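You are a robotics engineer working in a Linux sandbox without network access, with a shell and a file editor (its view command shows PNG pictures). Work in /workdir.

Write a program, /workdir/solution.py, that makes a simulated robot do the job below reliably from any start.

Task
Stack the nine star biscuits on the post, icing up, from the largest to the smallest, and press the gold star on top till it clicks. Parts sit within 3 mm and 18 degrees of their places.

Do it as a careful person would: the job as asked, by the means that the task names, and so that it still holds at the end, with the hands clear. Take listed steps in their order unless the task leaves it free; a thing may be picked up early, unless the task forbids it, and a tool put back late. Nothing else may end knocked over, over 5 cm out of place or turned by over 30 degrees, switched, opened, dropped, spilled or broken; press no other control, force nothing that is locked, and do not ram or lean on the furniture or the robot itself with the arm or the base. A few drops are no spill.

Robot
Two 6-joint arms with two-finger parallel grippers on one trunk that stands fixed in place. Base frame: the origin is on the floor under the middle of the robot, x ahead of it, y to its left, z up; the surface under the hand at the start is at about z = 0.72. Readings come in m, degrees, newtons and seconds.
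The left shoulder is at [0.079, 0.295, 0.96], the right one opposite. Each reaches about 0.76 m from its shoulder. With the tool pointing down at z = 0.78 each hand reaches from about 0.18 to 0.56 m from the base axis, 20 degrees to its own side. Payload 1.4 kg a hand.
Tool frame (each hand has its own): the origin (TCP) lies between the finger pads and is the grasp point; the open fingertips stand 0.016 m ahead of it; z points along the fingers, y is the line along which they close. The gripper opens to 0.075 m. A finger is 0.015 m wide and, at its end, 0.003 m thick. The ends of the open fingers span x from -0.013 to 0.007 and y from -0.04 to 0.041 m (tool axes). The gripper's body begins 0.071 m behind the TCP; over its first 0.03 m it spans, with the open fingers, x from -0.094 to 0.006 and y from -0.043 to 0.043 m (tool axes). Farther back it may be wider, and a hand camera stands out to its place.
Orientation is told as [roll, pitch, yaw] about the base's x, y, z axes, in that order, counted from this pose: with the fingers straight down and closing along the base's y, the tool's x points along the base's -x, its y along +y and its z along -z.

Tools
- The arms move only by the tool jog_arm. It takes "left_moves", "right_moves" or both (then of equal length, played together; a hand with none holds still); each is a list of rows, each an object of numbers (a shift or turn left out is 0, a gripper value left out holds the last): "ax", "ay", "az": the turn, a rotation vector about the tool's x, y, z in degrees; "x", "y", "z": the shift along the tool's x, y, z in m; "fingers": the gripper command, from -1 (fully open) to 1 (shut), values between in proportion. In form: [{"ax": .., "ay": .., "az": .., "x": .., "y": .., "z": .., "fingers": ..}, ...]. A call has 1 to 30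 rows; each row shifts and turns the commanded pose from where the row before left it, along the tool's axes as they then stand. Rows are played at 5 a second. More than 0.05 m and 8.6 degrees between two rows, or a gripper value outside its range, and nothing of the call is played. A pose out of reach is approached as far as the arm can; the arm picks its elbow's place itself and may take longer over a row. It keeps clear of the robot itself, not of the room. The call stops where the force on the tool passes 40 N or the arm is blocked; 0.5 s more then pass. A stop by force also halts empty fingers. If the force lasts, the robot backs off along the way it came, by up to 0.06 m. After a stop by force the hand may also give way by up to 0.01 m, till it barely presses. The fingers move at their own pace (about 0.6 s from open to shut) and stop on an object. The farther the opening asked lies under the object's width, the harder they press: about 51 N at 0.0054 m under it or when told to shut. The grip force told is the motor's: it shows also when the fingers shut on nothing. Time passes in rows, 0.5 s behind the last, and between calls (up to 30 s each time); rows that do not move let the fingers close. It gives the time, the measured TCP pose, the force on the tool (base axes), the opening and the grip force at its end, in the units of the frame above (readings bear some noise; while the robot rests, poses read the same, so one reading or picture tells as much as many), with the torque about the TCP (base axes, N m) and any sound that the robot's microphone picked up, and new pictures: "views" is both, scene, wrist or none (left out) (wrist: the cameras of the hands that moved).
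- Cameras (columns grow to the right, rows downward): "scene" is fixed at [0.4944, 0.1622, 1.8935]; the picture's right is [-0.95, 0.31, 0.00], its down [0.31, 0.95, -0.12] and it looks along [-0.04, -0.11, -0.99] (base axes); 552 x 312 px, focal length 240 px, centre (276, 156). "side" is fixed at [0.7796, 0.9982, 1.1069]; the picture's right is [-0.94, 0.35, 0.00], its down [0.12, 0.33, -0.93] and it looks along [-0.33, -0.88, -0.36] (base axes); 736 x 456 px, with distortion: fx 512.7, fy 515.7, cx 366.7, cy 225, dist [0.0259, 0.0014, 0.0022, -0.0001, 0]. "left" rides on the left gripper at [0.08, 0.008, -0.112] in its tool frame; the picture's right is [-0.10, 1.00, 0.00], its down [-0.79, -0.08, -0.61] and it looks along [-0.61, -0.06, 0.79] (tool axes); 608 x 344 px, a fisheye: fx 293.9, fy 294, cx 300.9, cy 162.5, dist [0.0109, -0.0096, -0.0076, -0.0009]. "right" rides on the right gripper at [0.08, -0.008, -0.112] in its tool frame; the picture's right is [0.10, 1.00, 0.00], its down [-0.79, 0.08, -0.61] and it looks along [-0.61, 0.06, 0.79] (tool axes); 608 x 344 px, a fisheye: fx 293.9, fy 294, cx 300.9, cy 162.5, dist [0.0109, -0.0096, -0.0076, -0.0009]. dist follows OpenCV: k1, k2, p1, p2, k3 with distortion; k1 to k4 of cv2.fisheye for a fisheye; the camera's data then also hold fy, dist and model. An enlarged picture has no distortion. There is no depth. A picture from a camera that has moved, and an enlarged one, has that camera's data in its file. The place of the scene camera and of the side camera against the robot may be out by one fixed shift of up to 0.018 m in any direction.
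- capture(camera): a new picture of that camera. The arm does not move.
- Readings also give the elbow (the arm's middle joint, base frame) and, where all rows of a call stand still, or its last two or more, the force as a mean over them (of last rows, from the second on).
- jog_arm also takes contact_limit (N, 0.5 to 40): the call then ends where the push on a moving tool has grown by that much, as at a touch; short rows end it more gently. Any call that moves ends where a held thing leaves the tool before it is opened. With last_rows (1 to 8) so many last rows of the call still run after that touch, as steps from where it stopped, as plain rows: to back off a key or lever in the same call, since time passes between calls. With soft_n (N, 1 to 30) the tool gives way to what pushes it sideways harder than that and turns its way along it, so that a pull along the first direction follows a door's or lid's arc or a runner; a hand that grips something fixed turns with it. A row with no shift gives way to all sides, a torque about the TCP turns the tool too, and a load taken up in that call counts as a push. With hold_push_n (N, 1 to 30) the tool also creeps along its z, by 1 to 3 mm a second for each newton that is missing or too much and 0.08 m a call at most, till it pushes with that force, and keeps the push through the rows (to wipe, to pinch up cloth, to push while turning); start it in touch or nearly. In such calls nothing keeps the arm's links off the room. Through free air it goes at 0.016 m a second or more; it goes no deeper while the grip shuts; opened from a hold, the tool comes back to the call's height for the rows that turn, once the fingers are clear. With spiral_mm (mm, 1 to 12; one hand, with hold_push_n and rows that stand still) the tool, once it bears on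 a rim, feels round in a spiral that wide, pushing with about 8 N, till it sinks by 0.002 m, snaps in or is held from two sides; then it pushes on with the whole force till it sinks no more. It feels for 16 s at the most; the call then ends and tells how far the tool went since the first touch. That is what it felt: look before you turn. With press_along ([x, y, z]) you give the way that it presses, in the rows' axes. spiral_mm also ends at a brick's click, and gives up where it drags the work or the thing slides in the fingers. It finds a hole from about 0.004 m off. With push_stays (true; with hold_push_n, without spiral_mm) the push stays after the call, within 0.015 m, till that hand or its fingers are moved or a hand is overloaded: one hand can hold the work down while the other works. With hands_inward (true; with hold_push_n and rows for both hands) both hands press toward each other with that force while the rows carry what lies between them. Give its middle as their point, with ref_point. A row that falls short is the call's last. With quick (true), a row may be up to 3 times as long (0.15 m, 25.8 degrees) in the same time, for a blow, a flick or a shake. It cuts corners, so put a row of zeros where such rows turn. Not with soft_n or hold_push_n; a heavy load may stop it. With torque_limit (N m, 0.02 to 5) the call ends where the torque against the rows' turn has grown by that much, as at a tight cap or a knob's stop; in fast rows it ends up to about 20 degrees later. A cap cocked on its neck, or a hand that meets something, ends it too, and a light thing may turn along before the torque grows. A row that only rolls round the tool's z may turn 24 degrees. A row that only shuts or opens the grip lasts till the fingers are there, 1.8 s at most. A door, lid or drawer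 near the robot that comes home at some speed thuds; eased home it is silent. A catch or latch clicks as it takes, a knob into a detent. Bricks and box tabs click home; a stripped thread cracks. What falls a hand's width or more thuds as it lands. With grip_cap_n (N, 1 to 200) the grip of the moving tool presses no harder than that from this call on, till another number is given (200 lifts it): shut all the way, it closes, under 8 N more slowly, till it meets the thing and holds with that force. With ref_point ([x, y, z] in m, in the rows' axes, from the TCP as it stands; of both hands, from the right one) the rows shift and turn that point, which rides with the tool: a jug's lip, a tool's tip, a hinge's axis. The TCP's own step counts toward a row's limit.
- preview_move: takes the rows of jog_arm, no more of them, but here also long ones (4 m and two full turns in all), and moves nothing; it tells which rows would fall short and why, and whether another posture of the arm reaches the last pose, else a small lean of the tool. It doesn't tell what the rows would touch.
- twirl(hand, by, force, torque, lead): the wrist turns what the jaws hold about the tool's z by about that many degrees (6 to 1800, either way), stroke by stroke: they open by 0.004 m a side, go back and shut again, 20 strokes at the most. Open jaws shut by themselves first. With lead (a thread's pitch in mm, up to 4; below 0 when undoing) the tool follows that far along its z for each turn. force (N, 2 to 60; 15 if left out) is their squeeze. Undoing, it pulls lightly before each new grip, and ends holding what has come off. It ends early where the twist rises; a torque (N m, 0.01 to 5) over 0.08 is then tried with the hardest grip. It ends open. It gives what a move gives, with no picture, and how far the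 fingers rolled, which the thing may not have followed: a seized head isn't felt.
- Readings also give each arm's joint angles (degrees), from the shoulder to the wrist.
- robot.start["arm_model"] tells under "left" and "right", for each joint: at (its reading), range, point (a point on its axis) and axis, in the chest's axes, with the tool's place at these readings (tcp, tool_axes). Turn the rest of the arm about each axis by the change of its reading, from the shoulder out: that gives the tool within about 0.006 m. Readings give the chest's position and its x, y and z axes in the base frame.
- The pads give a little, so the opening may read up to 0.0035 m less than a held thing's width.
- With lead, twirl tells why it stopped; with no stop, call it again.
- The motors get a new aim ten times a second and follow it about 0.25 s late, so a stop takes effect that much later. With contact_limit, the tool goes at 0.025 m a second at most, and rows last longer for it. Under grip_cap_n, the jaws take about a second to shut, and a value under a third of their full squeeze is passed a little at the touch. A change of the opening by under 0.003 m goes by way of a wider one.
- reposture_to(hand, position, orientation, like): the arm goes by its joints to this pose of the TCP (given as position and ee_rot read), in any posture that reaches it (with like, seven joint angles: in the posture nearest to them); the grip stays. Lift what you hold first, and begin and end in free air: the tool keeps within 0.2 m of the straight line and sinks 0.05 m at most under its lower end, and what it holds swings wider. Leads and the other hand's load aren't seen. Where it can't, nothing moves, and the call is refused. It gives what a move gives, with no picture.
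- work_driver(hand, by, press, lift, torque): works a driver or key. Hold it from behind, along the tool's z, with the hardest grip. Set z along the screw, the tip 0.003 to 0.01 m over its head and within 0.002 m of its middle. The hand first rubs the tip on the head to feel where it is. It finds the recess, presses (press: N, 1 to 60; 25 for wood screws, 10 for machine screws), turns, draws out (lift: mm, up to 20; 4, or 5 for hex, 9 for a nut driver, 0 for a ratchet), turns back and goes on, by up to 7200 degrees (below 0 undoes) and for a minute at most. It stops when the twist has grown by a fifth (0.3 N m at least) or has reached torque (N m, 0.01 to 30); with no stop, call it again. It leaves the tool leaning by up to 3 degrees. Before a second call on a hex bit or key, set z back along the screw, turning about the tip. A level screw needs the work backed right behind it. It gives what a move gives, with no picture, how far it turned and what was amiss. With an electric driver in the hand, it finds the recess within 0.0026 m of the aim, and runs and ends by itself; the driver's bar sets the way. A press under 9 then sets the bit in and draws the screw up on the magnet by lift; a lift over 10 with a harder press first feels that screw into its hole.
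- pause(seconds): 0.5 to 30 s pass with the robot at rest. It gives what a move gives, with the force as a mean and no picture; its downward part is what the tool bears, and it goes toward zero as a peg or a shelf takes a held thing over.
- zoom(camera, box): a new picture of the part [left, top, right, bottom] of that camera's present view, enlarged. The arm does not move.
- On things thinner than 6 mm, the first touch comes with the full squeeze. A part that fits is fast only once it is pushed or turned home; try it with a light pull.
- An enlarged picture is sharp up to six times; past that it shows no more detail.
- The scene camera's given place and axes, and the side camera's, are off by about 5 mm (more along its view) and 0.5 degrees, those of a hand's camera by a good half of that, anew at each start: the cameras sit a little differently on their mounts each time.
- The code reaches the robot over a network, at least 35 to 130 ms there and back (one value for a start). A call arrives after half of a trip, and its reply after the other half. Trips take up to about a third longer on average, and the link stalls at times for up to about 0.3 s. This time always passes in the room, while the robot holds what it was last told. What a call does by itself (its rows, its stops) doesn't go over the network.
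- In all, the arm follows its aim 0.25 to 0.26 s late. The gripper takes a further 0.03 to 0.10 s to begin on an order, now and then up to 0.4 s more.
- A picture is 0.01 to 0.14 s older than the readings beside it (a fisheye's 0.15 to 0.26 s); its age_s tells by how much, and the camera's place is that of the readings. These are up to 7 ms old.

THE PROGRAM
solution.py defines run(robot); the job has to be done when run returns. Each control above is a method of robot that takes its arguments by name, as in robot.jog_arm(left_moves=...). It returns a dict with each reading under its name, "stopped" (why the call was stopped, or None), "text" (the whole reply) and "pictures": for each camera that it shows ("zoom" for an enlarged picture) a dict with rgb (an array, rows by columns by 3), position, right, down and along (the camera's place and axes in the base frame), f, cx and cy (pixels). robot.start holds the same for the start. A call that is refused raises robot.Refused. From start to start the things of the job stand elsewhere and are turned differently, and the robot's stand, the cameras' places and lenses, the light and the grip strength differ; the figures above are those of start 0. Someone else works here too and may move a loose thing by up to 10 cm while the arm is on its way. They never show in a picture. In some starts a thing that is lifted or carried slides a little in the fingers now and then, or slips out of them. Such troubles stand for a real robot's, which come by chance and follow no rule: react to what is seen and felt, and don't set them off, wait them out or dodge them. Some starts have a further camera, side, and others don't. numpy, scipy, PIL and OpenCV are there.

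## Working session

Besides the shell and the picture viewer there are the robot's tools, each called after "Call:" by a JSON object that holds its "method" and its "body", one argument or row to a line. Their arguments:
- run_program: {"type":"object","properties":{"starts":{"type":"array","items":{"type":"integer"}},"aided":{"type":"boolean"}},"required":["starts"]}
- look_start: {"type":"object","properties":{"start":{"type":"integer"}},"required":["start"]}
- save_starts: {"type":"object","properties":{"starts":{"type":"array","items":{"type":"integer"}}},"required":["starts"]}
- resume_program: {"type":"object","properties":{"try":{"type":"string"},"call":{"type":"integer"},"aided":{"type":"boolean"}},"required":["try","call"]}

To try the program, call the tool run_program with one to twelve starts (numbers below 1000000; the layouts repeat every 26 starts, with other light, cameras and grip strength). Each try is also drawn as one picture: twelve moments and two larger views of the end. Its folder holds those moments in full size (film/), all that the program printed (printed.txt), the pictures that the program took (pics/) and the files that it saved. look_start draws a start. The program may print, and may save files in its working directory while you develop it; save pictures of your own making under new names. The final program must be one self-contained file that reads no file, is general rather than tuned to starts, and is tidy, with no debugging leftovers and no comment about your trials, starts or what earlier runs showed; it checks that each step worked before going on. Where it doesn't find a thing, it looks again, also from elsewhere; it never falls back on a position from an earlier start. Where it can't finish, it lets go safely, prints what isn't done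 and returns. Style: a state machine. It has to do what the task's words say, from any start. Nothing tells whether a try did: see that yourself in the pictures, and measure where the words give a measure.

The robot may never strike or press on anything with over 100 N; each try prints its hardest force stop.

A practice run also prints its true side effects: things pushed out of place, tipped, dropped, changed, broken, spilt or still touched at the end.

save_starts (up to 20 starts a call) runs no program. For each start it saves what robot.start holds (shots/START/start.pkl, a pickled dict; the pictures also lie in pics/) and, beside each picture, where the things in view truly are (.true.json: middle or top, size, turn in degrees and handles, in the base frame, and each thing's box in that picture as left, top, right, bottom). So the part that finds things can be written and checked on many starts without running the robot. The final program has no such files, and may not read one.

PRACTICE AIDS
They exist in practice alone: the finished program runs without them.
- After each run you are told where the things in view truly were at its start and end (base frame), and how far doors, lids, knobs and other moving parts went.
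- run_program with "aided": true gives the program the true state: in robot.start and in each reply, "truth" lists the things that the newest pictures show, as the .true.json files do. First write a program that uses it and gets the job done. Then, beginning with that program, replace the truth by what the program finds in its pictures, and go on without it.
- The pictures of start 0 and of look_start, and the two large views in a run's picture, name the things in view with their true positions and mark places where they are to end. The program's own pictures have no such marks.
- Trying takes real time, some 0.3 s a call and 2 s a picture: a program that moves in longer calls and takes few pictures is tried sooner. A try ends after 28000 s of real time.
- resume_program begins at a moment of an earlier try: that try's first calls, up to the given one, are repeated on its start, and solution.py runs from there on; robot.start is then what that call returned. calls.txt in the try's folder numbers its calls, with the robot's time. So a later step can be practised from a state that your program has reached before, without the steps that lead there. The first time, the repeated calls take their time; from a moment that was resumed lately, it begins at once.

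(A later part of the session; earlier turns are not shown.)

View /workdir/runs/071_start172/film.png

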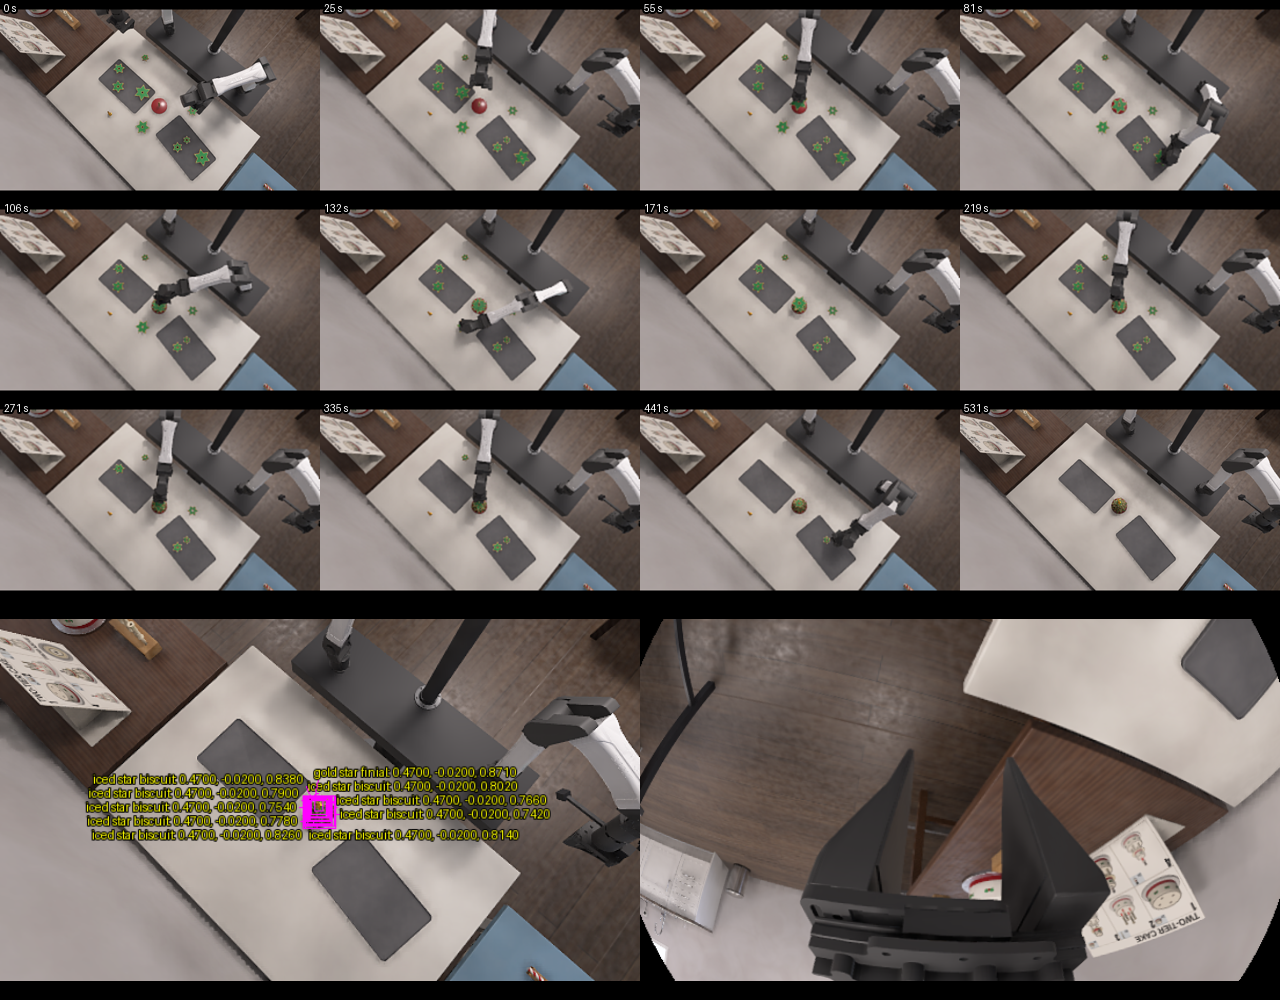

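Call:
{"method": "run_program", "body": {
  "starts": [178,179,180,181,182,183,184,185,186,187,188,189]
}}

```text
start 178: the program ran to its end; ended at 416 s after 309 calls; force stops 0; side effects: none; picture: runs/072_start178/film.png
truly, at the start (base frame, m): iced star biscuit middle [0.641, 0.034, 0.726], turned 141.0 degrees; iced star biscuit middle [0.439, 0.513, 0.73], turned -24.0 degrees; iced star biscuit middle [0.545, 0.306, 0.73], turned -65.0 degrees; iced star biscuit middle [0.588, -0.184, 0.73], turned 84.0 degrees; iced star biscuit middle [0.494, -0.362, 0.73], turned -37.0 degrees; iced star biscuit middle [0.438, 0.381, 0.73], turned -60.0 degrees; iced star biscuit middle [0.543, 0.433, 0.73], turned -57.0 degrees; iced star biscuit middle [0.356, -0.069, 0.726], turned 1.0 degrees; iced star biscuit middle [0.671, 0.2, 0.726], turned -22.0 degrees; gold star finial middle [0.317, -0.236, 0.743], turned -132.0 degrees; biscuit tree stand middle [0.47, 0.08, 0.79], turned -90.0 degrees; baking sheet middle [0.544, -0.231, 0.724], turned -89.0 degrees; baking sheet middle [0.491, 0.399, 0.724], turned -84.0 degrees
truly, at the end (base frame, m): iced star biscuit middle [0.47, 0.08, 0.742], turned 151.0 degrees; iced star biscuit middle [0.47, 0.08, 0.754], turned -90.0 degrees; iced star biscuit middle [0.47, 0.08, 0.766], turned -91.0 degrees; iced star biscuit middle [0.47, 0.08, 0.778], turned 90.0 degrees; iced star biscuit middle [0.47, 0.08, 0.79], turned -30.0 degrees; iced star biscuit middle [0.47, 0.08, 0.802], turned -88.0 degrees; iced star biscuit middle [0.47, 0.08, 0.814], turned -91.0 degrees; iced star biscuit middle [0.47, 0.08, 0.826], turned 30.0 degrees; iced star biscuit middle [0.47, 0.08, 0.838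], turned -29.0 degrees; gold star finial middle [0.47, 0.08, 0.871], turned -138.0 degrees
The nine biscuits are stacked and the gold star has clicked.

start 179: the program ran to its end; ended at 405 s after 283 calls; force stops 0; side effects: none; picture: runs/072_start179/film.png
truly, at the start (base frame, m): iced star biscuit middle [0.467, -0.084, 0.73], turned 153.0 degrees; iced star biscuit middle [0.434, 0.526, 0.73], turned -27.0 degrees; iced star biscuit middle [0.529, 0.314, 0.73], turned -68.0 degrees; iced star biscuit middle [0.568, -0.232, 0.73], turned -43.0 degrees; iced star biscuit middle [0.468, -0.325, 0.73], turned -38.0 degrees; iced star biscuit middle [0.623, 0.135, 0.726], turned 130.0 degrees; iced star biscuit middle [0.534, 0.44, 0.73], turned -60.0 degrees; iced star biscuit middle [0.288, -0.191, 0.726], turned 64.0 degrees; iced star biscuit middle [0.668, 0.245, 0.726], turned -90.0 degrees; gold star finial middle [0.681, -0.275, 0.743], turned 128.0 degrees; biscuit tree stand middle [0.47, 0.08, 0.79], turned -90.0 degrees; baking sheet middle [0.48, 0.409, 0.724], turned -87.0 degrees; baking sheet middle [0.52, -0.195, 0.724], turned -90.0 degrees
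truly, at the end (base frame, m): iced star biscuit middle [0.47, 0.08, 0.742], turned 150.0 degrees; iced star biscuit middle [0.469, 0.08, 0.754], turned -90.0 degrees; iced star biscuit middle [0.47, 0.08, 0.766], turned -91.0 degrees; iced star biscuit middle [0.47, 0.08, 0.778], turned -30.0 degrees; iced star biscuit middle [0.47, 0.08, 0.79], turned -28.0 degrees; iced star biscuit middle [0.47, 0.08, 0.802], turned 151.0 degrees; iced star biscuit middle [0.47, 0.08, 0.814], turned -92.0 degrees; iced star biscuit middle [0.47, 0.08, 0.826], turned 148.0 degrees; iced star biscuit middle [0.47, 0.08, 0.838], turned -90.0 degrees; gold star finial middle [0.47, 0.08, 0.871], turned -137.0 degrees
The nine biscuits are stacked and the gold star has clicked.

start 180: the program ran to its end; ended at 444 s after 315 calls; force stops 0; side effects: none; picture: runs/072_start180/film.png
truly, at the start (base frame, m): iced star biscuit middle [0.497, -0.088, 0.73], turned 89.0 degrees; iced star biscuit middle [0.481, 0.474, 0.73], turned -31.0 degrees; iced star biscuit middle [0.563, 0.257, 0.73], turned -71.0 degrees; iced star biscuit middle [0.416, -0.29, 0.73], turned 174.0 degrees; iced star biscuit middle [0.295, -0.333, 0.726], turned -42.0 degrees; iced star biscuit middle [0.346, 0.245, 0.726], turned 75.0 degrees; iced star biscuit middle [0.596, 0.379, 0.73], turned -90.0 degrees; iced star biscuit middle [0.383, -0.193, 0.73], turned -67.0 degrees; iced star biscuit middle [0.596, 0.106, 0.726], turned -43.0 degrees; gold star finial middle [0.605, -0.438, 0.743], turned -39.0 degrees; biscuit tree stand middle [0.47, 0.08, 0.79], turned -90.0 degrees; baking sheet middle [0.446, -0.214, 0.724], turned -89.0 degrees; baking sheet middle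 [0.52, 0.355, 0.724], turned -90.0 degrees
truly, at the end (base frame, m): iced star biscuit middle [0.47, 0.08, 0.742], turned 91.0 degrees; iced star biscuit middle [0.47, 0.08, 0.754], turned -90.0 degrees; iced star biscuit middle [0.47, 0.08, 0.766], turned -91.0 degrees; iced star biscuit middle [0.47, 0.08, 0.778], turned -149.0 degrees; iced star biscuit middle [0.47, 0.08, 0.79], turned -90.0 degrees; iced star biscuit middle [0.47, 0.08, 0.802], turned 32.0 degrees; iced star biscuit middle [0.47, 0.08, 0.814], turned -149.0 degrees; iced star biscuit middle [0.47, 0.08, 0.826], turned -28.0 degrees; iced star biscuit middle [0.47, 0.08, 0.838], turned -90.0 degrees; gold star finial middle [0.47, 0.08, 0.871], turned 44.0 degrees
pick: biscuit 9 is not where it was seen
The nine biscuits are stacked and the gold star has clicked.

start 181: the program ran to its end; ended at 397 s after 306 calls; force stops 0; side effects: none; picture: runs/072_start181/film.png
truly, at the start (base frame, m): iced star biscuit middle [0.689, 0.036, 0.726], turned -57.0 degrees; iced star biscuit middle [0.517, 0.472, 0.73], turned -25.0 degrees; iced star biscuit middle [0.62, 0.264, 0.73], turned -65.0 degrees; iced star biscuit middle [0.474, -0.182, 0.73], turned -158.0 degrees; iced star biscuit middle [0.534, -0.32, 0.73], turned 45.0 degrees; iced star biscuit middle [0.33, 0.181, 0.726], turned 114.0 degrees; iced star biscuit middle [0.619, 0.391, 0.73], turned -58.0 degrees; iced star biscuit middle [0.324, -0.193, 0.726], turned -100.0 degrees; iced star biscuit middle [0.514, 0.206, 0.73], turned -78.0 degrees; gold star finial middle [0.548, -0.46, 0.743], turned -36.0 degrees; biscuit tree stand middle [0.47, 0.08, 0.79], turned -90.0 degrees; baking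 sheet middle [0.567, 0.358, 0.724], turned -84.0 degrees; baking sheet middle [0.531, -0.203, 0.724], turned -92.0 degrees; cake pillar middle [0.445, -0.845, 0.794], turned -90.0 degrees
truly, at the end (base frame, m): iced star biscuit middle [0.47, 0.08, 0.742], turned -89.0 degrees; iced star biscuit middle [0.47, 0.08, 0.754], turned -92.0 degrees; iced star biscuit middle [0.47, 0.08, 0.766], turned -91.0 degrees; iced star biscuit middle [0.47, 0.08, 0.778], turned -151.0 degrees; iced star biscuit middle [0.47, 0.08, 0.79], turned 91.0 degrees; iced star biscuit middle [0.47, 0.08, 0.802], turned 90.0 degrees; iced star biscuit middle [0.47, 0.08, 0.814], turned -92.0 degrees; iced star biscuit middle [0.47, 0.08, 0.826], turned -29.0 degrees; iced star biscuit middle [0.47, 0.08, 0.838], turned -88.0 degrees; gold star finial middle [0.47, 0.08, 0.871], turned 43.0 degrees
The nine biscuits are stacked and the gold star has clicked.

start 182: the program ran to its end; ended at 437 s after 327 calls; force stops 0; side effects: none; picture: runs/072_start182/film.png
truly, at the start (base frame, m): iced star biscuit middle [0.564, -0.09, 0.73], turned -65.0 degrees; iced star biscuit middle [0.552, 0.522, 0.73], turned 134.0 degrees; iced star biscuit middle [0.641, 0.096, 0.726], turned -124.0 degrees; iced star biscuit middle [0.517, -0.297, 0.73], turned 68.0 degrees; iced star biscuit middle [0.376, -0.348, 0.726], turned 50.0 degrees; iced star biscuit middle [0.432, 0.364, 0.73], turned 14.0 degrees; iced star biscuit middle [0.525, 0.307, 0.73], turned 69.0 degrees; iced star biscuit middle [0.359, -0.002, 0.726], turned 46.0 degrees; iced star biscuit middle [0.436, 0.26, 0.73], turned 63.0 degrees; gold star finial middle [0.645, -0.346,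 0.747], turned -88.0 degrees; biscuit tree stand middle [0.47, 0.08, 0.79], turned -90.0 degrees; baking sheet middle [0.474, 0.409, 0.724], turned -104.0 degrees; baking sheet middle [0.539, -0.208, 0.724], turned -85.0 degrees
truly, at the end (base frame, m): iced star biscuit middle [0.47, 0.08, 0.742], turned -94.0 degrees; iced star biscuit middle [0.47, 0.08, 0.754], turned 91.0 degrees; iced star biscuit middle [0.47, 0.08, 0.766], turned -90.0 degrees; iced star biscuit middle [0.47, 0.08, 0.778], turned 90.0 degrees; iced star biscuit middle [0.47, 0.08, 0.79], turned 90.0 degrees; iced star biscuit middle [0.47, 0.08, 0.802], turned -30.0 degrees; iced star biscuit middle [0.47, 0.08, 0.814], turned 31.0 degrees; iced star biscuit middle [0.47, 0.08, 0.826], turned 90.0 degrees; iced star biscuit middle [0.47, 0.08, 0.838], turned 30.0 degrees; gold star finial middle [0.47, 0.08, 0.871], turned 45.0 degrees
The nine biscuits are stacked and the gold star has clicked.

start 183: the program ran to its end; ended at 473 s after 343 calls; force stops 0; side effects: none; picture: runs/072_start183/film.png
truly, at the start (base frame, m): iced star biscuit middle [0.557, -0.151, 0.73], turned -72.0 degrees; iced star biscuit middle [0.325, 0.44, 0.73], turned -9.0 degrees; iced star biscuit middle [0.482, 0.269, 0.73], turned -49.0 degrees; iced star biscuit middle [0.561, -0.319, 0.73], turned 8.0 degrees; iced star biscuit middle [0.239, -0.338, 0.726], turned 147.0 degrees; iced star biscuit middle [0.359, 0.312, 0.73], turned -45.0 degrees; iced star biscuit middle [0.446, 0.391, 0.73], turned -42.0 degrees; iced star biscuit middle [0.456, -0.241, 0.73], turned -69.0 degrees; iced star biscuit middle [0.567, -0.015, 0.726], turned 95.0 degrees; gold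 star finial middle [0.723, -0.191, 0.743], turned -172.0 degrees; biscuit tree stand middle [0.47, 0.03, 0.79], turned -90.0 degrees; baking sheet middle [0.406, 0.344, 0.724], turned -68.0 degrees; baking sheet middle [0.518, -0.265, 0.724], turned -91.0 degrees; cake pillar middle [0.445, -0.895, 0.794], turned -90.0 degrees
truly, at the end (base frame, m): iced star biscuit middle [0.47, 0.03, 0.742], turned -31.0 degrees; iced star biscuit middle [0.47, 0.03, 0.754], turned -89.0 degrees; iced star biscuit middle [0.47, 0.03, 0.766], turned -90.0 degrees; iced star biscuit middle [0.47, 0.03, 0.778], turned 29.0 degrees; iced star biscuit middle [0.47, 0.03, 0.79], turned -148.0 degrees; iced star biscuit middle [0.47, 0.03, 0.802], turned -150.0 degrees; iced star biscuit middle [0.47, 0.03, 0.814], turned -91.0 degrees; iced star biscuit middle [0.47, 0.03, 0.826], turned -33.0 degrees; iced star biscuit middle [0.47, 0.03, 0.838], turned 31.0 degrees; gold star finial middle [0.47, 0.03, 0.871], turned -142.0 degrees; baking sheet middle [0.406, 0.344, 0.724], turned -68.0 degrees
The nine biscuits are stacked and the gold star has clicked.

start 184: the program ran to its end; ended at 901 s after 705 calls; force stops 0; side effects: none; picture: runs/072_start184/film.png
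truly, at the start (base frame, m): iced star biscuit middle [0.673, -0.073, 0.726], turned -47.0 degrees; iced star biscuit middle [0.545, 0.36, 0.73], turned -32.0 degrees; iced star biscuit middle [0.548, 0.108, 0.73], turned 163.0 degrees; iced star biscuit middle [0.767, -0.49, 0.726], turned -10.0 degrees; iced star biscuit middle [0.289, -0.311, 0.726], turned -123.0 degrees; iced star biscuit middle [0.319, 0.024, 0.726], turned -96.0 degrees; iced star biscuit middle [0.591, 0.225, 0.73], turned 102.0 degrees; iced star biscuit middle [0.518, -0.222, 0.73], turned -109.0 degrees; iced star biscuit middle [0.399, 0.158, 0.726], turned 34.0 degrees; gold star finial middle [0.535, -0.448, 0.747], turned -31.0 degrees; biscuit tree stand middle [0.52, -0.07, 0.79], turned -90.0 degrees; baking sheet middle [0.594, -0.357, 0.724], turned -83.0 degrees
truly, at the end (base frame, m): iced star biscuit middle [0.52, -0.07, 0.742], turned -35.0 degrees; iced star biscuit middle [0.52, -0.07, 0.754], turned -89.0 degrees; iced star biscuit middle [0.52, -0.07, 0.766], turned 150.0 degrees; iced star biscuit middle [0.52, -0.07, 0.778], turned 143.0 degrees; iced star biscuit middle [0.52, -0.07, 0.79], turned -91.0 degrees; iced star biscuit middle [0.52, -0.07, 0.802], turned -30.0 degrees; iced star biscuit middle [0.52, -0.07, 0.814], turned 90.0 degrees; iced star biscuit middle [0.52, -0.07, 0.826], turned -89.0 degrees; iced star biscuit middle [0.52, -0.07, 0.838], turned 30.0 degrees; gold star finial middle [0.52, -0.07, 0.871], turned 26.0 degrees
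pick: the fingertips missed the hole of biscuit 4
pick: the fingertips missed the hole of biscuit 4
carry: biscuit 4 slipped from the fingers
The nine biscuits are stacked and the gold star has clicked.

start 185: the program ran to its end; ended at 424 s after 324 calls; force stops 0; side effects: none; picture: runs/072_start185/film.png
truly, at the start (base frame, m): iced star biscuit middle [0.556, -0.18, 0.73], turned -70.0 degrees; iced star biscuit middle [0.394, 0.379, 0.73], turned -38.0 degrees; iced star biscuit middle [0.422, 0.134, 0.73], turned 36.0 degrees; iced star biscuit middle [0.568, -0.332, 0.73], turned -43.0 degrees; iced star biscuit middle [0.356, -0.346, 0.726], turned -120.0 degrees; iced star biscuit middle [0.674, 0.022, 0.726], turned 40.0 degrees; iced star biscuit middle [0.475, 0.276, 0.73], turned -71.0 degrees; iced star biscuit middle [0.303, -0.09, 0.726], turned -120.0 degrees; iced star biscuit middle [0.332, 0.219, 0.73], turned -89.0 degrees; gold star finial middle [0.684, -0.49, 0.743], turned 171.0 degrees; baking sheet middle [0.416, 0.256, 0.724], turned -98.0 degrees; biscuit tree stand middle [0.47, -0.02, 0.79], turned -90.0 degrees; baking sheet middle [0.52, -0.295, 0.724], turned -90.0 degrees
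truly, at the end (base frame, m): iced star biscuit middle [0.47, -0.02, 0.742], turned -30.0 degrees; iced star biscuit middle [0.47, -0.02, 0.754], turned -94.0 degrees; iced star biscuit middle [0.47, -0.02, 0.766], turned 28.0 degrees; iced star biscuit middle [0.47, -0.02, 0.778], turned -26.0 degrees; iced star biscuit middle [0.47, -0.02, 0.79], turned -92.0 degrees; iced star biscuit middle [0.47, -0.02, 0.802], turned 30.0 degrees; iced star biscuit middle [0.47, -0.02, 0.814], turned -90.0 degrees; iced star biscuit middle [0.47, -0.02, 0.826], turned -90.0 degrees; iced star biscuit middle [0.47, -0.02, 0.838], turned -149.0 degrees; gold star finial middle [0.47, -0.02, 0.871], turned -146.0 degrees
The nine biscuits are stacked and the gold star has clicked.

start 186: the program ran to its end; ended at 426 s after 296 calls; force stops 0; side effects: none; picture: runs/072_start186/film.png
truly, at the start (base frame, m): iced star biscuit middle [0.594, -0.105, 0.73], turned -67.0 degrees; iced star biscuit middle [0.532, 0.511, 0.73], turned -38.0 degrees; iced star biscuit middle [0.534, 0.254, 0.73], turned 121.0 degrees; iced star biscuit middle [0.615, -0.256, 0.73], turned -39.0 degrees; iced star biscuit middle [0.52, -0.354, 0.73], turned -35.0 degrees; iced star biscuit middle [0.5, 0.383, 0.73], turned -74.0 degrees; iced star biscuit middle [0.653, 0.104, 0.726], turned -135.0 degrees; iced star biscuit middle [0.274, -0.059, 0.726], turned 90.0 degrees; iced star biscuit middle [0.318, 0.14, 0.726], turned -94.0 degrees; gold star finial middle [0.669, -0.365, 0.747], turned -8.0 degrees; baking sheet middle [0.565, -0.222, 0.724], turned -87.0 degrees; biscuit tree stand middle [0.47, 0.08, 0.79], turned -90.0 degrees; baking sheet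 middle [0.556, 0.388, 0.724], turned -97.0 degrees
truly, at the end (base frame, m): iced star biscuit middle [0.47, 0.08, 0.742], turned -31.0 degrees; iced star biscuit middle [0.47, 0.08, 0.754], turned -91.0 degrees; iced star biscuit middle [0.47, 0.08, 0.766], turned 89.0 degrees; iced star biscuit middle [0.47, 0.08, 0.778], turned -30.0 degrees; iced star biscuit middle [0.47, 0.08, 0.79], turned 29.0 degrees; iced star biscuit middle [0.47, 0.08, 0.802], turned -89.0 degrees; iced star biscuit middle [0.47, 0.08, 0.814], turned -150.0 degrees; iced star biscuit middle [0.47, 0.08, 0.826], turned 152.0 degrees; iced star biscuit middle [0.47, 0.08, 0.838], turned -150.0 degrees; gold star finial middle [0.47, 0.08, 0.871], turned 40.0 degrees
The nine biscuits are stacked and the gold star has clicked.

start 187: the program ran to its end; ended at 448 s after 306 calls; force stops 0; side effects: none; picture: runs/072_start187/film.png
truly, at the start (base frame, m): iced star biscuit middle [0.529, -0.08, 0.73], turned 139.0 degrees; iced star biscuit middle [0.405, 0.512, 0.73], turned -37.0 degrees; iced star biscuit middle [0.581, 0.309, 0.726], turned 84.0 degrees; iced star biscuit middle [0.283, -0.12, 0.726], turned -43.0 degrees; iced star biscuit middle [0.547, -0.476, 0.726], turned -104.0 degrees; iced star biscuit middle [0.375, 0.383, 0.73], turned -73.0 degrees; iced star biscuit middle [0.489, 0.411, 0.73], turned -70.0 degrees; iced star biscuit middle [0.633, 0.111, 0.726], turned 71.0 degrees; iced star biscuit middle [0.385, 0.292, 0.73], turned 149.0 degrees; gold star finial middle [0.737, -0.005, 0.743], turned -18.0 degrees; baking sheet middle [0.431, 0.389, 0.724], turned -96.0 degrees; biscuit tree stand middle [0.47, 0.08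, 0.79], turned -90.0 degrees; baking sheet middle [0.52, -0.195, 0.724], turned -90.0 degrees
truly, at the end (base frame, m): iced star biscuit middle [0.47, 0.08, 0.742], turned 151.0 degrees; iced star biscuit middle [0.47, 0.08, 0.754], turned -90.0 degrees; iced star biscuit middle [0.47, 0.08, 0.766], turned 31.0 degrees; iced star biscuit middle [0.47, 0.08, 0.778], turned 27.0 degrees; iced star biscuit middle [0.47, 0.08, 0.79], turned -30.0 degrees; iced star biscuit middle [0.47, 0.08, 0.802], turned -149.0 degrees; iced star biscuit middle [0.47, 0.08, 0.814], turned -91.0 degrees; iced star biscuit middle [0.47, 0.08, 0.826], turned 90.0 degrees; iced star biscuit middle [0.47, 0.08, 0.838], turned 89.0 degrees; gold star finial middle [0.47, 0.08, 0.871], turned -25.0 degrees
The nine biscuits are stacked and the gold star has clicked.

start 188: the program ran to its end; ended at 419 s after 302 calls; force stops 0; side effects: none; picture: runs/072_start188/film.png
truly, at the start (base frame, m): iced star biscuit middle [0.664, 0.036, 0.726], turned -178.0 degrees; iced star biscuit middle [0.441, 0.492, 0.73], turned -32.0 degrees; iced star biscuit middle [0.496, 0.234, 0.73], turned -44.0 degrees; iced star biscuit middle [0.566, -0.13, 0.73], turned 164.0 degrees; iced star biscuit middle [0.289, -0.192, 0.726], turned -52.0 degrees; iced star biscuit middle [0.422, 0.361, 0.73], turned -68.0 degrees; iced star biscuit middle [0.659, 0.153, 0.726], turned 72.0 degrees; iced star biscuit middle [0.551, -0.281, 0.73], turned 168.0 degrees; iced star biscuit middle [0.369, 0.106, 0.726], turned 95.0 degrees; gold star finial middle [0.759, -0.331, 0.743], turned -136.0 degrees; biscuit tree stand middle [0.47, 0.08, 0.79], turned -90.0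 degrees; baking sheet middle [0.478, 0.372, 0.724], turned -91.0 degrees; baking sheet middle [0.52, -0.195, 0.724], turned -90.0 degrees
truly, at the end (base frame, m): iced star biscuit middle [0.47, 0.08, 0.742], turned 157.0 degrees; iced star biscuit middle [0.47, 0.08, 0.754], turned -89.0 degrees; iced star biscuit middle [0.47, 0.08, 0.766], turned -90.0 degrees; iced star biscuit middle [0.47, 0.08, 0.778], turned 150.0 degrees; iced star biscuit middle [0.47, 0.08, 0.79], turned 30.0 degrees; iced star biscuit middle [0.47, 0.08, 0.802], turned -90.0 degrees; iced star biscuit middle [0.47, 0.08, 0.814], turned 87.0 degrees; iced star biscuit middle [0.47, 0.08, 0.826], turned -150.0 degrees; iced star biscuit middle [0.471, 0.08, 0.838], turned 90.0 degrees; gold star finial middle [0.47, 0.08, 0.871], turned -121.0 degrees
The nine biscuits are stacked and the gold star has clicked.

start 189: the program ran to its end; ended at 410 s after 301 calls; force stops 0; side effects: none; picture: runs/072_start189/film.png
truly, at the start (base frame, m): iced star biscuit middle [0.429, -0.07, 0.73], turned -72.0 degrees; iced star biscuit middle [0.483, 0.514, 0.73], turned -30.0 degrees; iced star biscuit middle [0.567, 0.298, 0.73], turned -70.0 degrees; iced star biscuit middle [0.437, -0.223, 0.73], turned -44.0 degrees; iced star biscuit middle [0.335, -0.313, 0.73], turned -39.0 degrees; iced star biscuit middle [0.468, 0.383, 0.73], turned -66.0 degrees; iced star biscuit middle [0.358, 0.307, 0.726], turned 98.0 degrees; iced star biscuit middle [0.599, 0.06, 0.726], turned 55.0 degrees; iced star biscuit middle [0.644, 0.151, 0.726], turned -32.0 degrees; gold star finial middle [0.661, -0.244, 0.743], turned 75.0 degrees; biscuit tree stand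 middle [0.47, 0.08, 0.79], turned -90.0 degrees; baking sheet middle [0.39, -0.184, 0.724], turned -92.0 degrees; baking sheet middle [0.523, 0.396, 0.724], turned -89.0 degrees
truly, at the end (base frame, m): iced star biscuit middle [0.47, 0.08, 0.742], turned -26.0 degrees; iced star biscuit middle [0.47, 0.08, 0.754], turned -89.0 degrees; iced star biscuit middle [0.47, 0.08, 0.766], turned -90.0 degrees; iced star biscuit middle [0.47, 0.08, 0.778], turned -29.0 degrees; iced star biscuit middle [0.47, 0.08, 0.79], turned 31.0 degrees; iced star biscuit middle [0.47, 0.08, 0.802], turned -90.0 degrees; iced star biscuit middle [0.47, 0.08, 0.814], turned 30.0 degrees; iced star biscuit middle [0.47, 0.08, 0.826], turned 90.0 degrees; iced star biscuit middle [0.47, 0.08, 0.838], turned -30.0 degrees; gold star finial middle [0.47, 0.08, 0.871], turned 46.0 degrees
The nine biscuits are stacked and the gold star has clicked.
```

```bash
cd /workdir; cat runs/072_start184/printed.txt; head -5 runs/072_start184/calls.txt; grep -il "thud" runs/072_start*/calls.txt | wc -l; grep -n -i "thud\|click\|crack\|snap" runs/072_start184/calls.txt | cut -c1-220 | head -30
```

```text
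pick: the fingertips missed the hole of biscuit 4
pick: the fingertips missed the hole of biscuit 4
carry: biscuit 4 slipped from the fingers
The nine biscuits are stacked and the gold star has clicked.
1 1.0 s jog_arm
2 4.4 s jog_arm
3 4.5 s zoom
4 8.8 s jog_arm
5 9.8 s jog_arm
0
```

View /workdir/runs/072_start184/film.png

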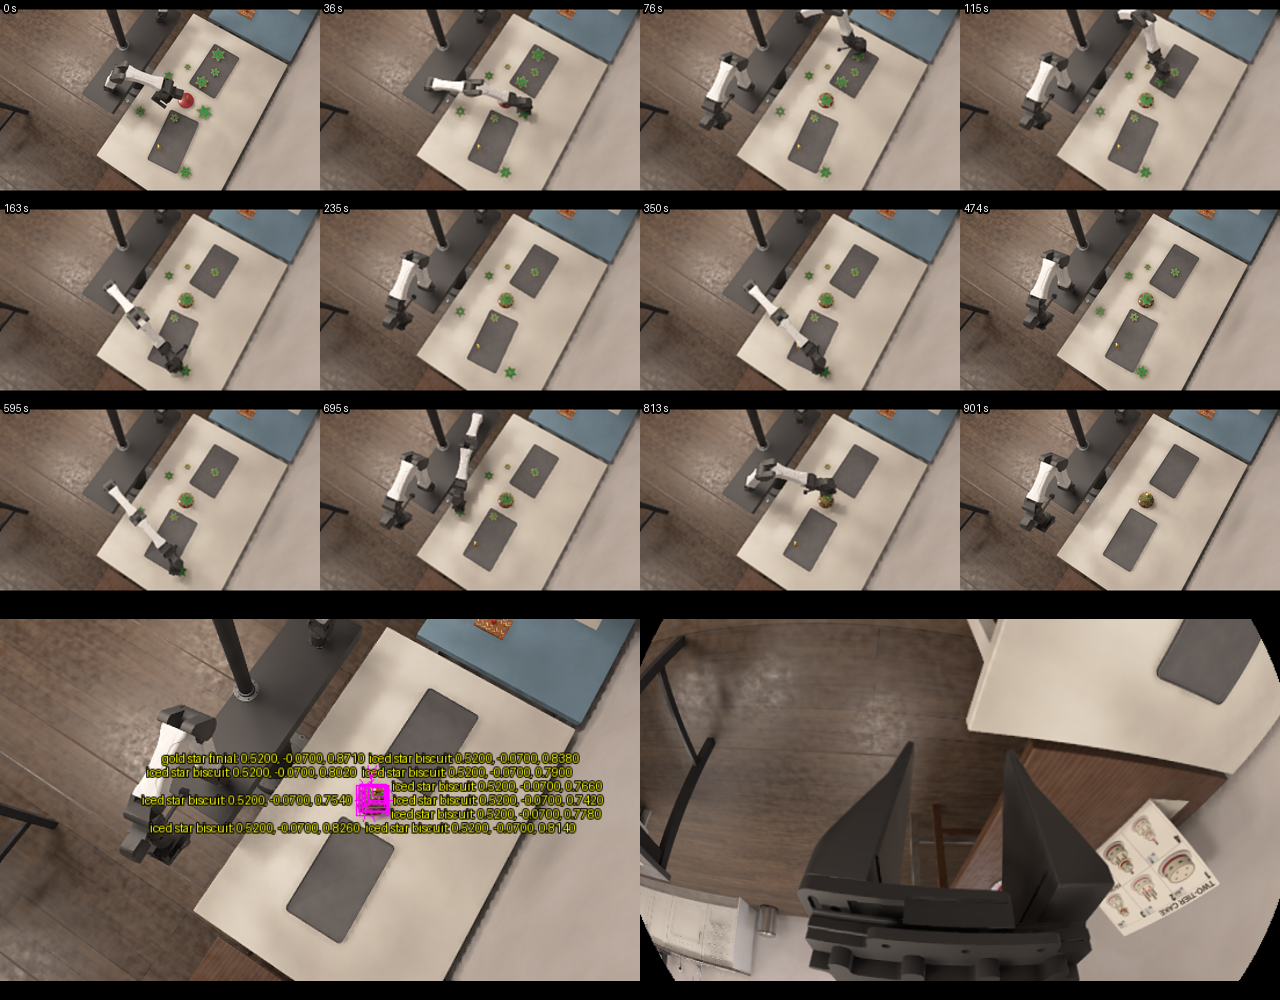

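Call:
{"method": "run_program", "body": {
  "starts": [190,191]
}}

```text
start 190: the program ran to its end; ended at 303 s after 211 calls; force stops 0; side effects: none; picture: runs/073_start190/film.png
truly, at the start (base frame, m): iced star biscuit middle [0.633, -0.053, 0.73], turned 103.0 degrees; iced star biscuit middle [0.534, 0.509, 0.73], turned -160.0 degrees; iced star biscuit middle [0.566, 0.372, 0.73], turned -52.0 degrees; iced star biscuit middle [0.635, -0.216, 0.73], turned -64.0 degrees; iced star biscuit middle [0.508, -0.267, 0.73], turned -59.0 degrees; iced star biscuit middle [0.368, 0.48, 0.731], turned 49.0 degrees; iced star biscuit middle [0.634, 0.178, 0.726], turned -150.0 degrees; iced star biscuit middle [0.492, -0.063, 0.726], turned -40.0 degrees; iced star biscuit middle [0.34, 0.095, 0.726], turned 54.0 degrees; gold star finial middle [0.381, -0.144, 0.743], turned 87.0 degrees; biscuit tree stand middle [0.47, 0.13, 0.79], turned -90.0 degrees; cake pillar middle [0.445, -0.795, 0.794], turned -90.0 degrees; cake pillar middle [0.445, -0.845, 0.794], turned -90.0 degrees; baking sheet middle [0.493, 0.451, 0.724], turned -71.0 degrees; cake pillar middle [0.445, -0.895, 0.794], turned -90.0 degrees; pillar holder middle [0.445, -0.87, 0.74], turned -90.0 degrees
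truly, at the end (base frame, m): iced star biscuit middle [0.47, 0.13, 0.742], turned 90.0 degrees; iced star biscuit middle [0.47, 0.13, 0.754], turned 151.0 degrees; iced star biscuit middle [0.47, 0.13, 0.766], turned -91.0 degrees; iced star biscuit middle [0.47, 0.13, 0.778], turned -30.0 degrees; iced star biscuit middle [0.47, 0.13, 0.79], turned -30.0 degrees; iced star biscuit middle [0.334, 0.466, 0.731], turned 51.0 degrees; iced star biscuit middle [0.634, 0.178, 0.726], turned -150.0 degrees; iced star biscuit middle [0.492, -0.063, 0.726], turned -40.0 degrees; iced star biscuit middle [0.34, 0.095, 0.726], turned 54.0 degrees; gold star finial middle [0.381, -0.144, 0.743], turned 87.0 degrees
carry: biscuit 6 slipped from the fingers
carry: biscuit 6 slipped from the fingers
Not done: 5 of 9 biscuits are stacked, and the gold star was not seen clicked on the post.

start 191: the program ran to its end; ended at 413 s after 296 calls; force stops 0; side effects: none; picture: runs/073_start191/film.png
truly, at the start (base frame, m): iced star biscuit middle [0.556, -0.18, 0.73], turned -70.0 degrees; iced star biscuit middle [0.513, 0.382, 0.73], turned -33.0 degrees; iced star biscuit middle [0.592, 0.129, 0.73], turned 8.0 degrees; iced star biscuit middle [0.73, -0.252, 0.726], turned 148.0 degrees; iced star biscuit middle [0.468, -0.425, 0.73], turned -38.0 degrees; iced star biscuit middle [0.492, 0.252, 0.73], turned -69.0 degrees; iced star biscuit middle [0.361, 0.21, 0.726], turned -36.0 degrees; iced star biscuit middle [0.291, -0.279, 0.726], turned 148.0 degrees; iced star biscuit middle [0.308, -0.012, 0.726], turned -113.0 degrees; gold star finial middle [0.774, -0.402, 0.743], turned 5.0 degrees; baking sheet middle [0.52, -0.295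, 0.724], turned -90.0 degrees; baking sheet middle [0.548, 0.261, 0.724], turned -92.0 degrees; cake pillar middle [0.445, -0.945, 0.794], turned -90.0 degrees
truly, at the end (base frame, m): iced star biscuit middle [0.47, -0.02, 0.742], turned -30.0 degrees; iced star biscuit middle [0.47, -0.019, 0.754], turned -90.0 degrees; iced star biscuit middle [0.47, -0.02, 0.766], turned -30.0 degrees; iced star biscuit middle [0.47, -0.02, 0.778], turned 149.0 degrees; iced star biscuit middle [0.471, -0.02, 0.79], turned 30.0 degrees; iced star biscuit middle [0.47, -0.02, 0.802], turned -91.0 degrees; iced star biscuit middle [0.47, -0.02, 0.814], turned -32.0 degrees; iced star biscuit middle [0.47, -0.02, 0.826], turned -148.0 degrees; iced star biscuit middle [0.47, -0.02, 0.838], turned -89.0 degrees; gold star finial middle [0.47, -0.02, 0.871], turned 34.0 degrees
The nine biscuits are stacked and the gold star has clicked.
```

View /workdir/runs/073_start190/film.png

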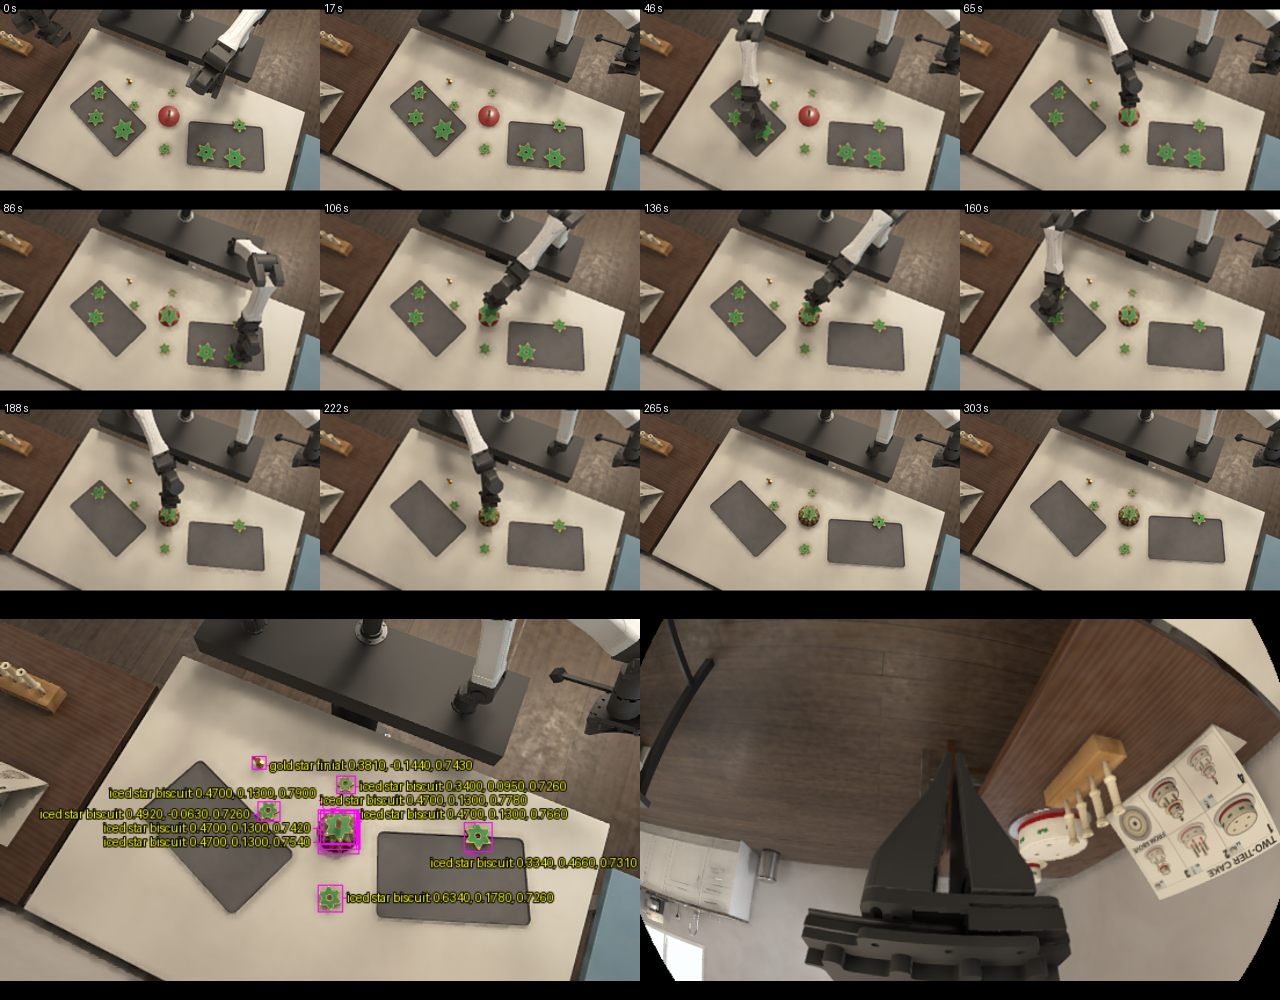

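```bash
cd /workdir; md5sum solution.py; for d in runs/071_* runs/072_* runs/073_*; do n=$(wc -l < $d/printed.txt); if [ $n -gt 1 ]; then echo "$d:"; cat $d/printed.txt; fi; done
```

```text
de9c15d15b34e553b2431685d869b04d  solution.py
runs/071_start172:
thread: the hole did not go over the pin
pull: biscuit 3 is out of reach
The nine biscuits are stacked and the gold star has clicked.
runs/071_start177:
pick: biscuit 2 is not where it was seen
The nine biscuits are stacked and the gold star has clicked.
runs/072_start180:
pick: biscuit 9 is not where it was seen
The nine biscuits are stacked and the gold star has clicked.
runs/072_start184:
pick: the fingertips missed the hole of biscuit 4
pick: the fingertips missed the hole of biscuit 4
carry: biscuit 4 slipped from the fingers
The nine biscuits are stacked and the gold star has clicked.
runs/073_start190:
carry: biscuit 6 slipped from the fingers
carry: biscuit 6 slipped from the fingers
Not done: 5 of 9 biscuits are stacked, and the gold star was not seen clicked on the post.
```

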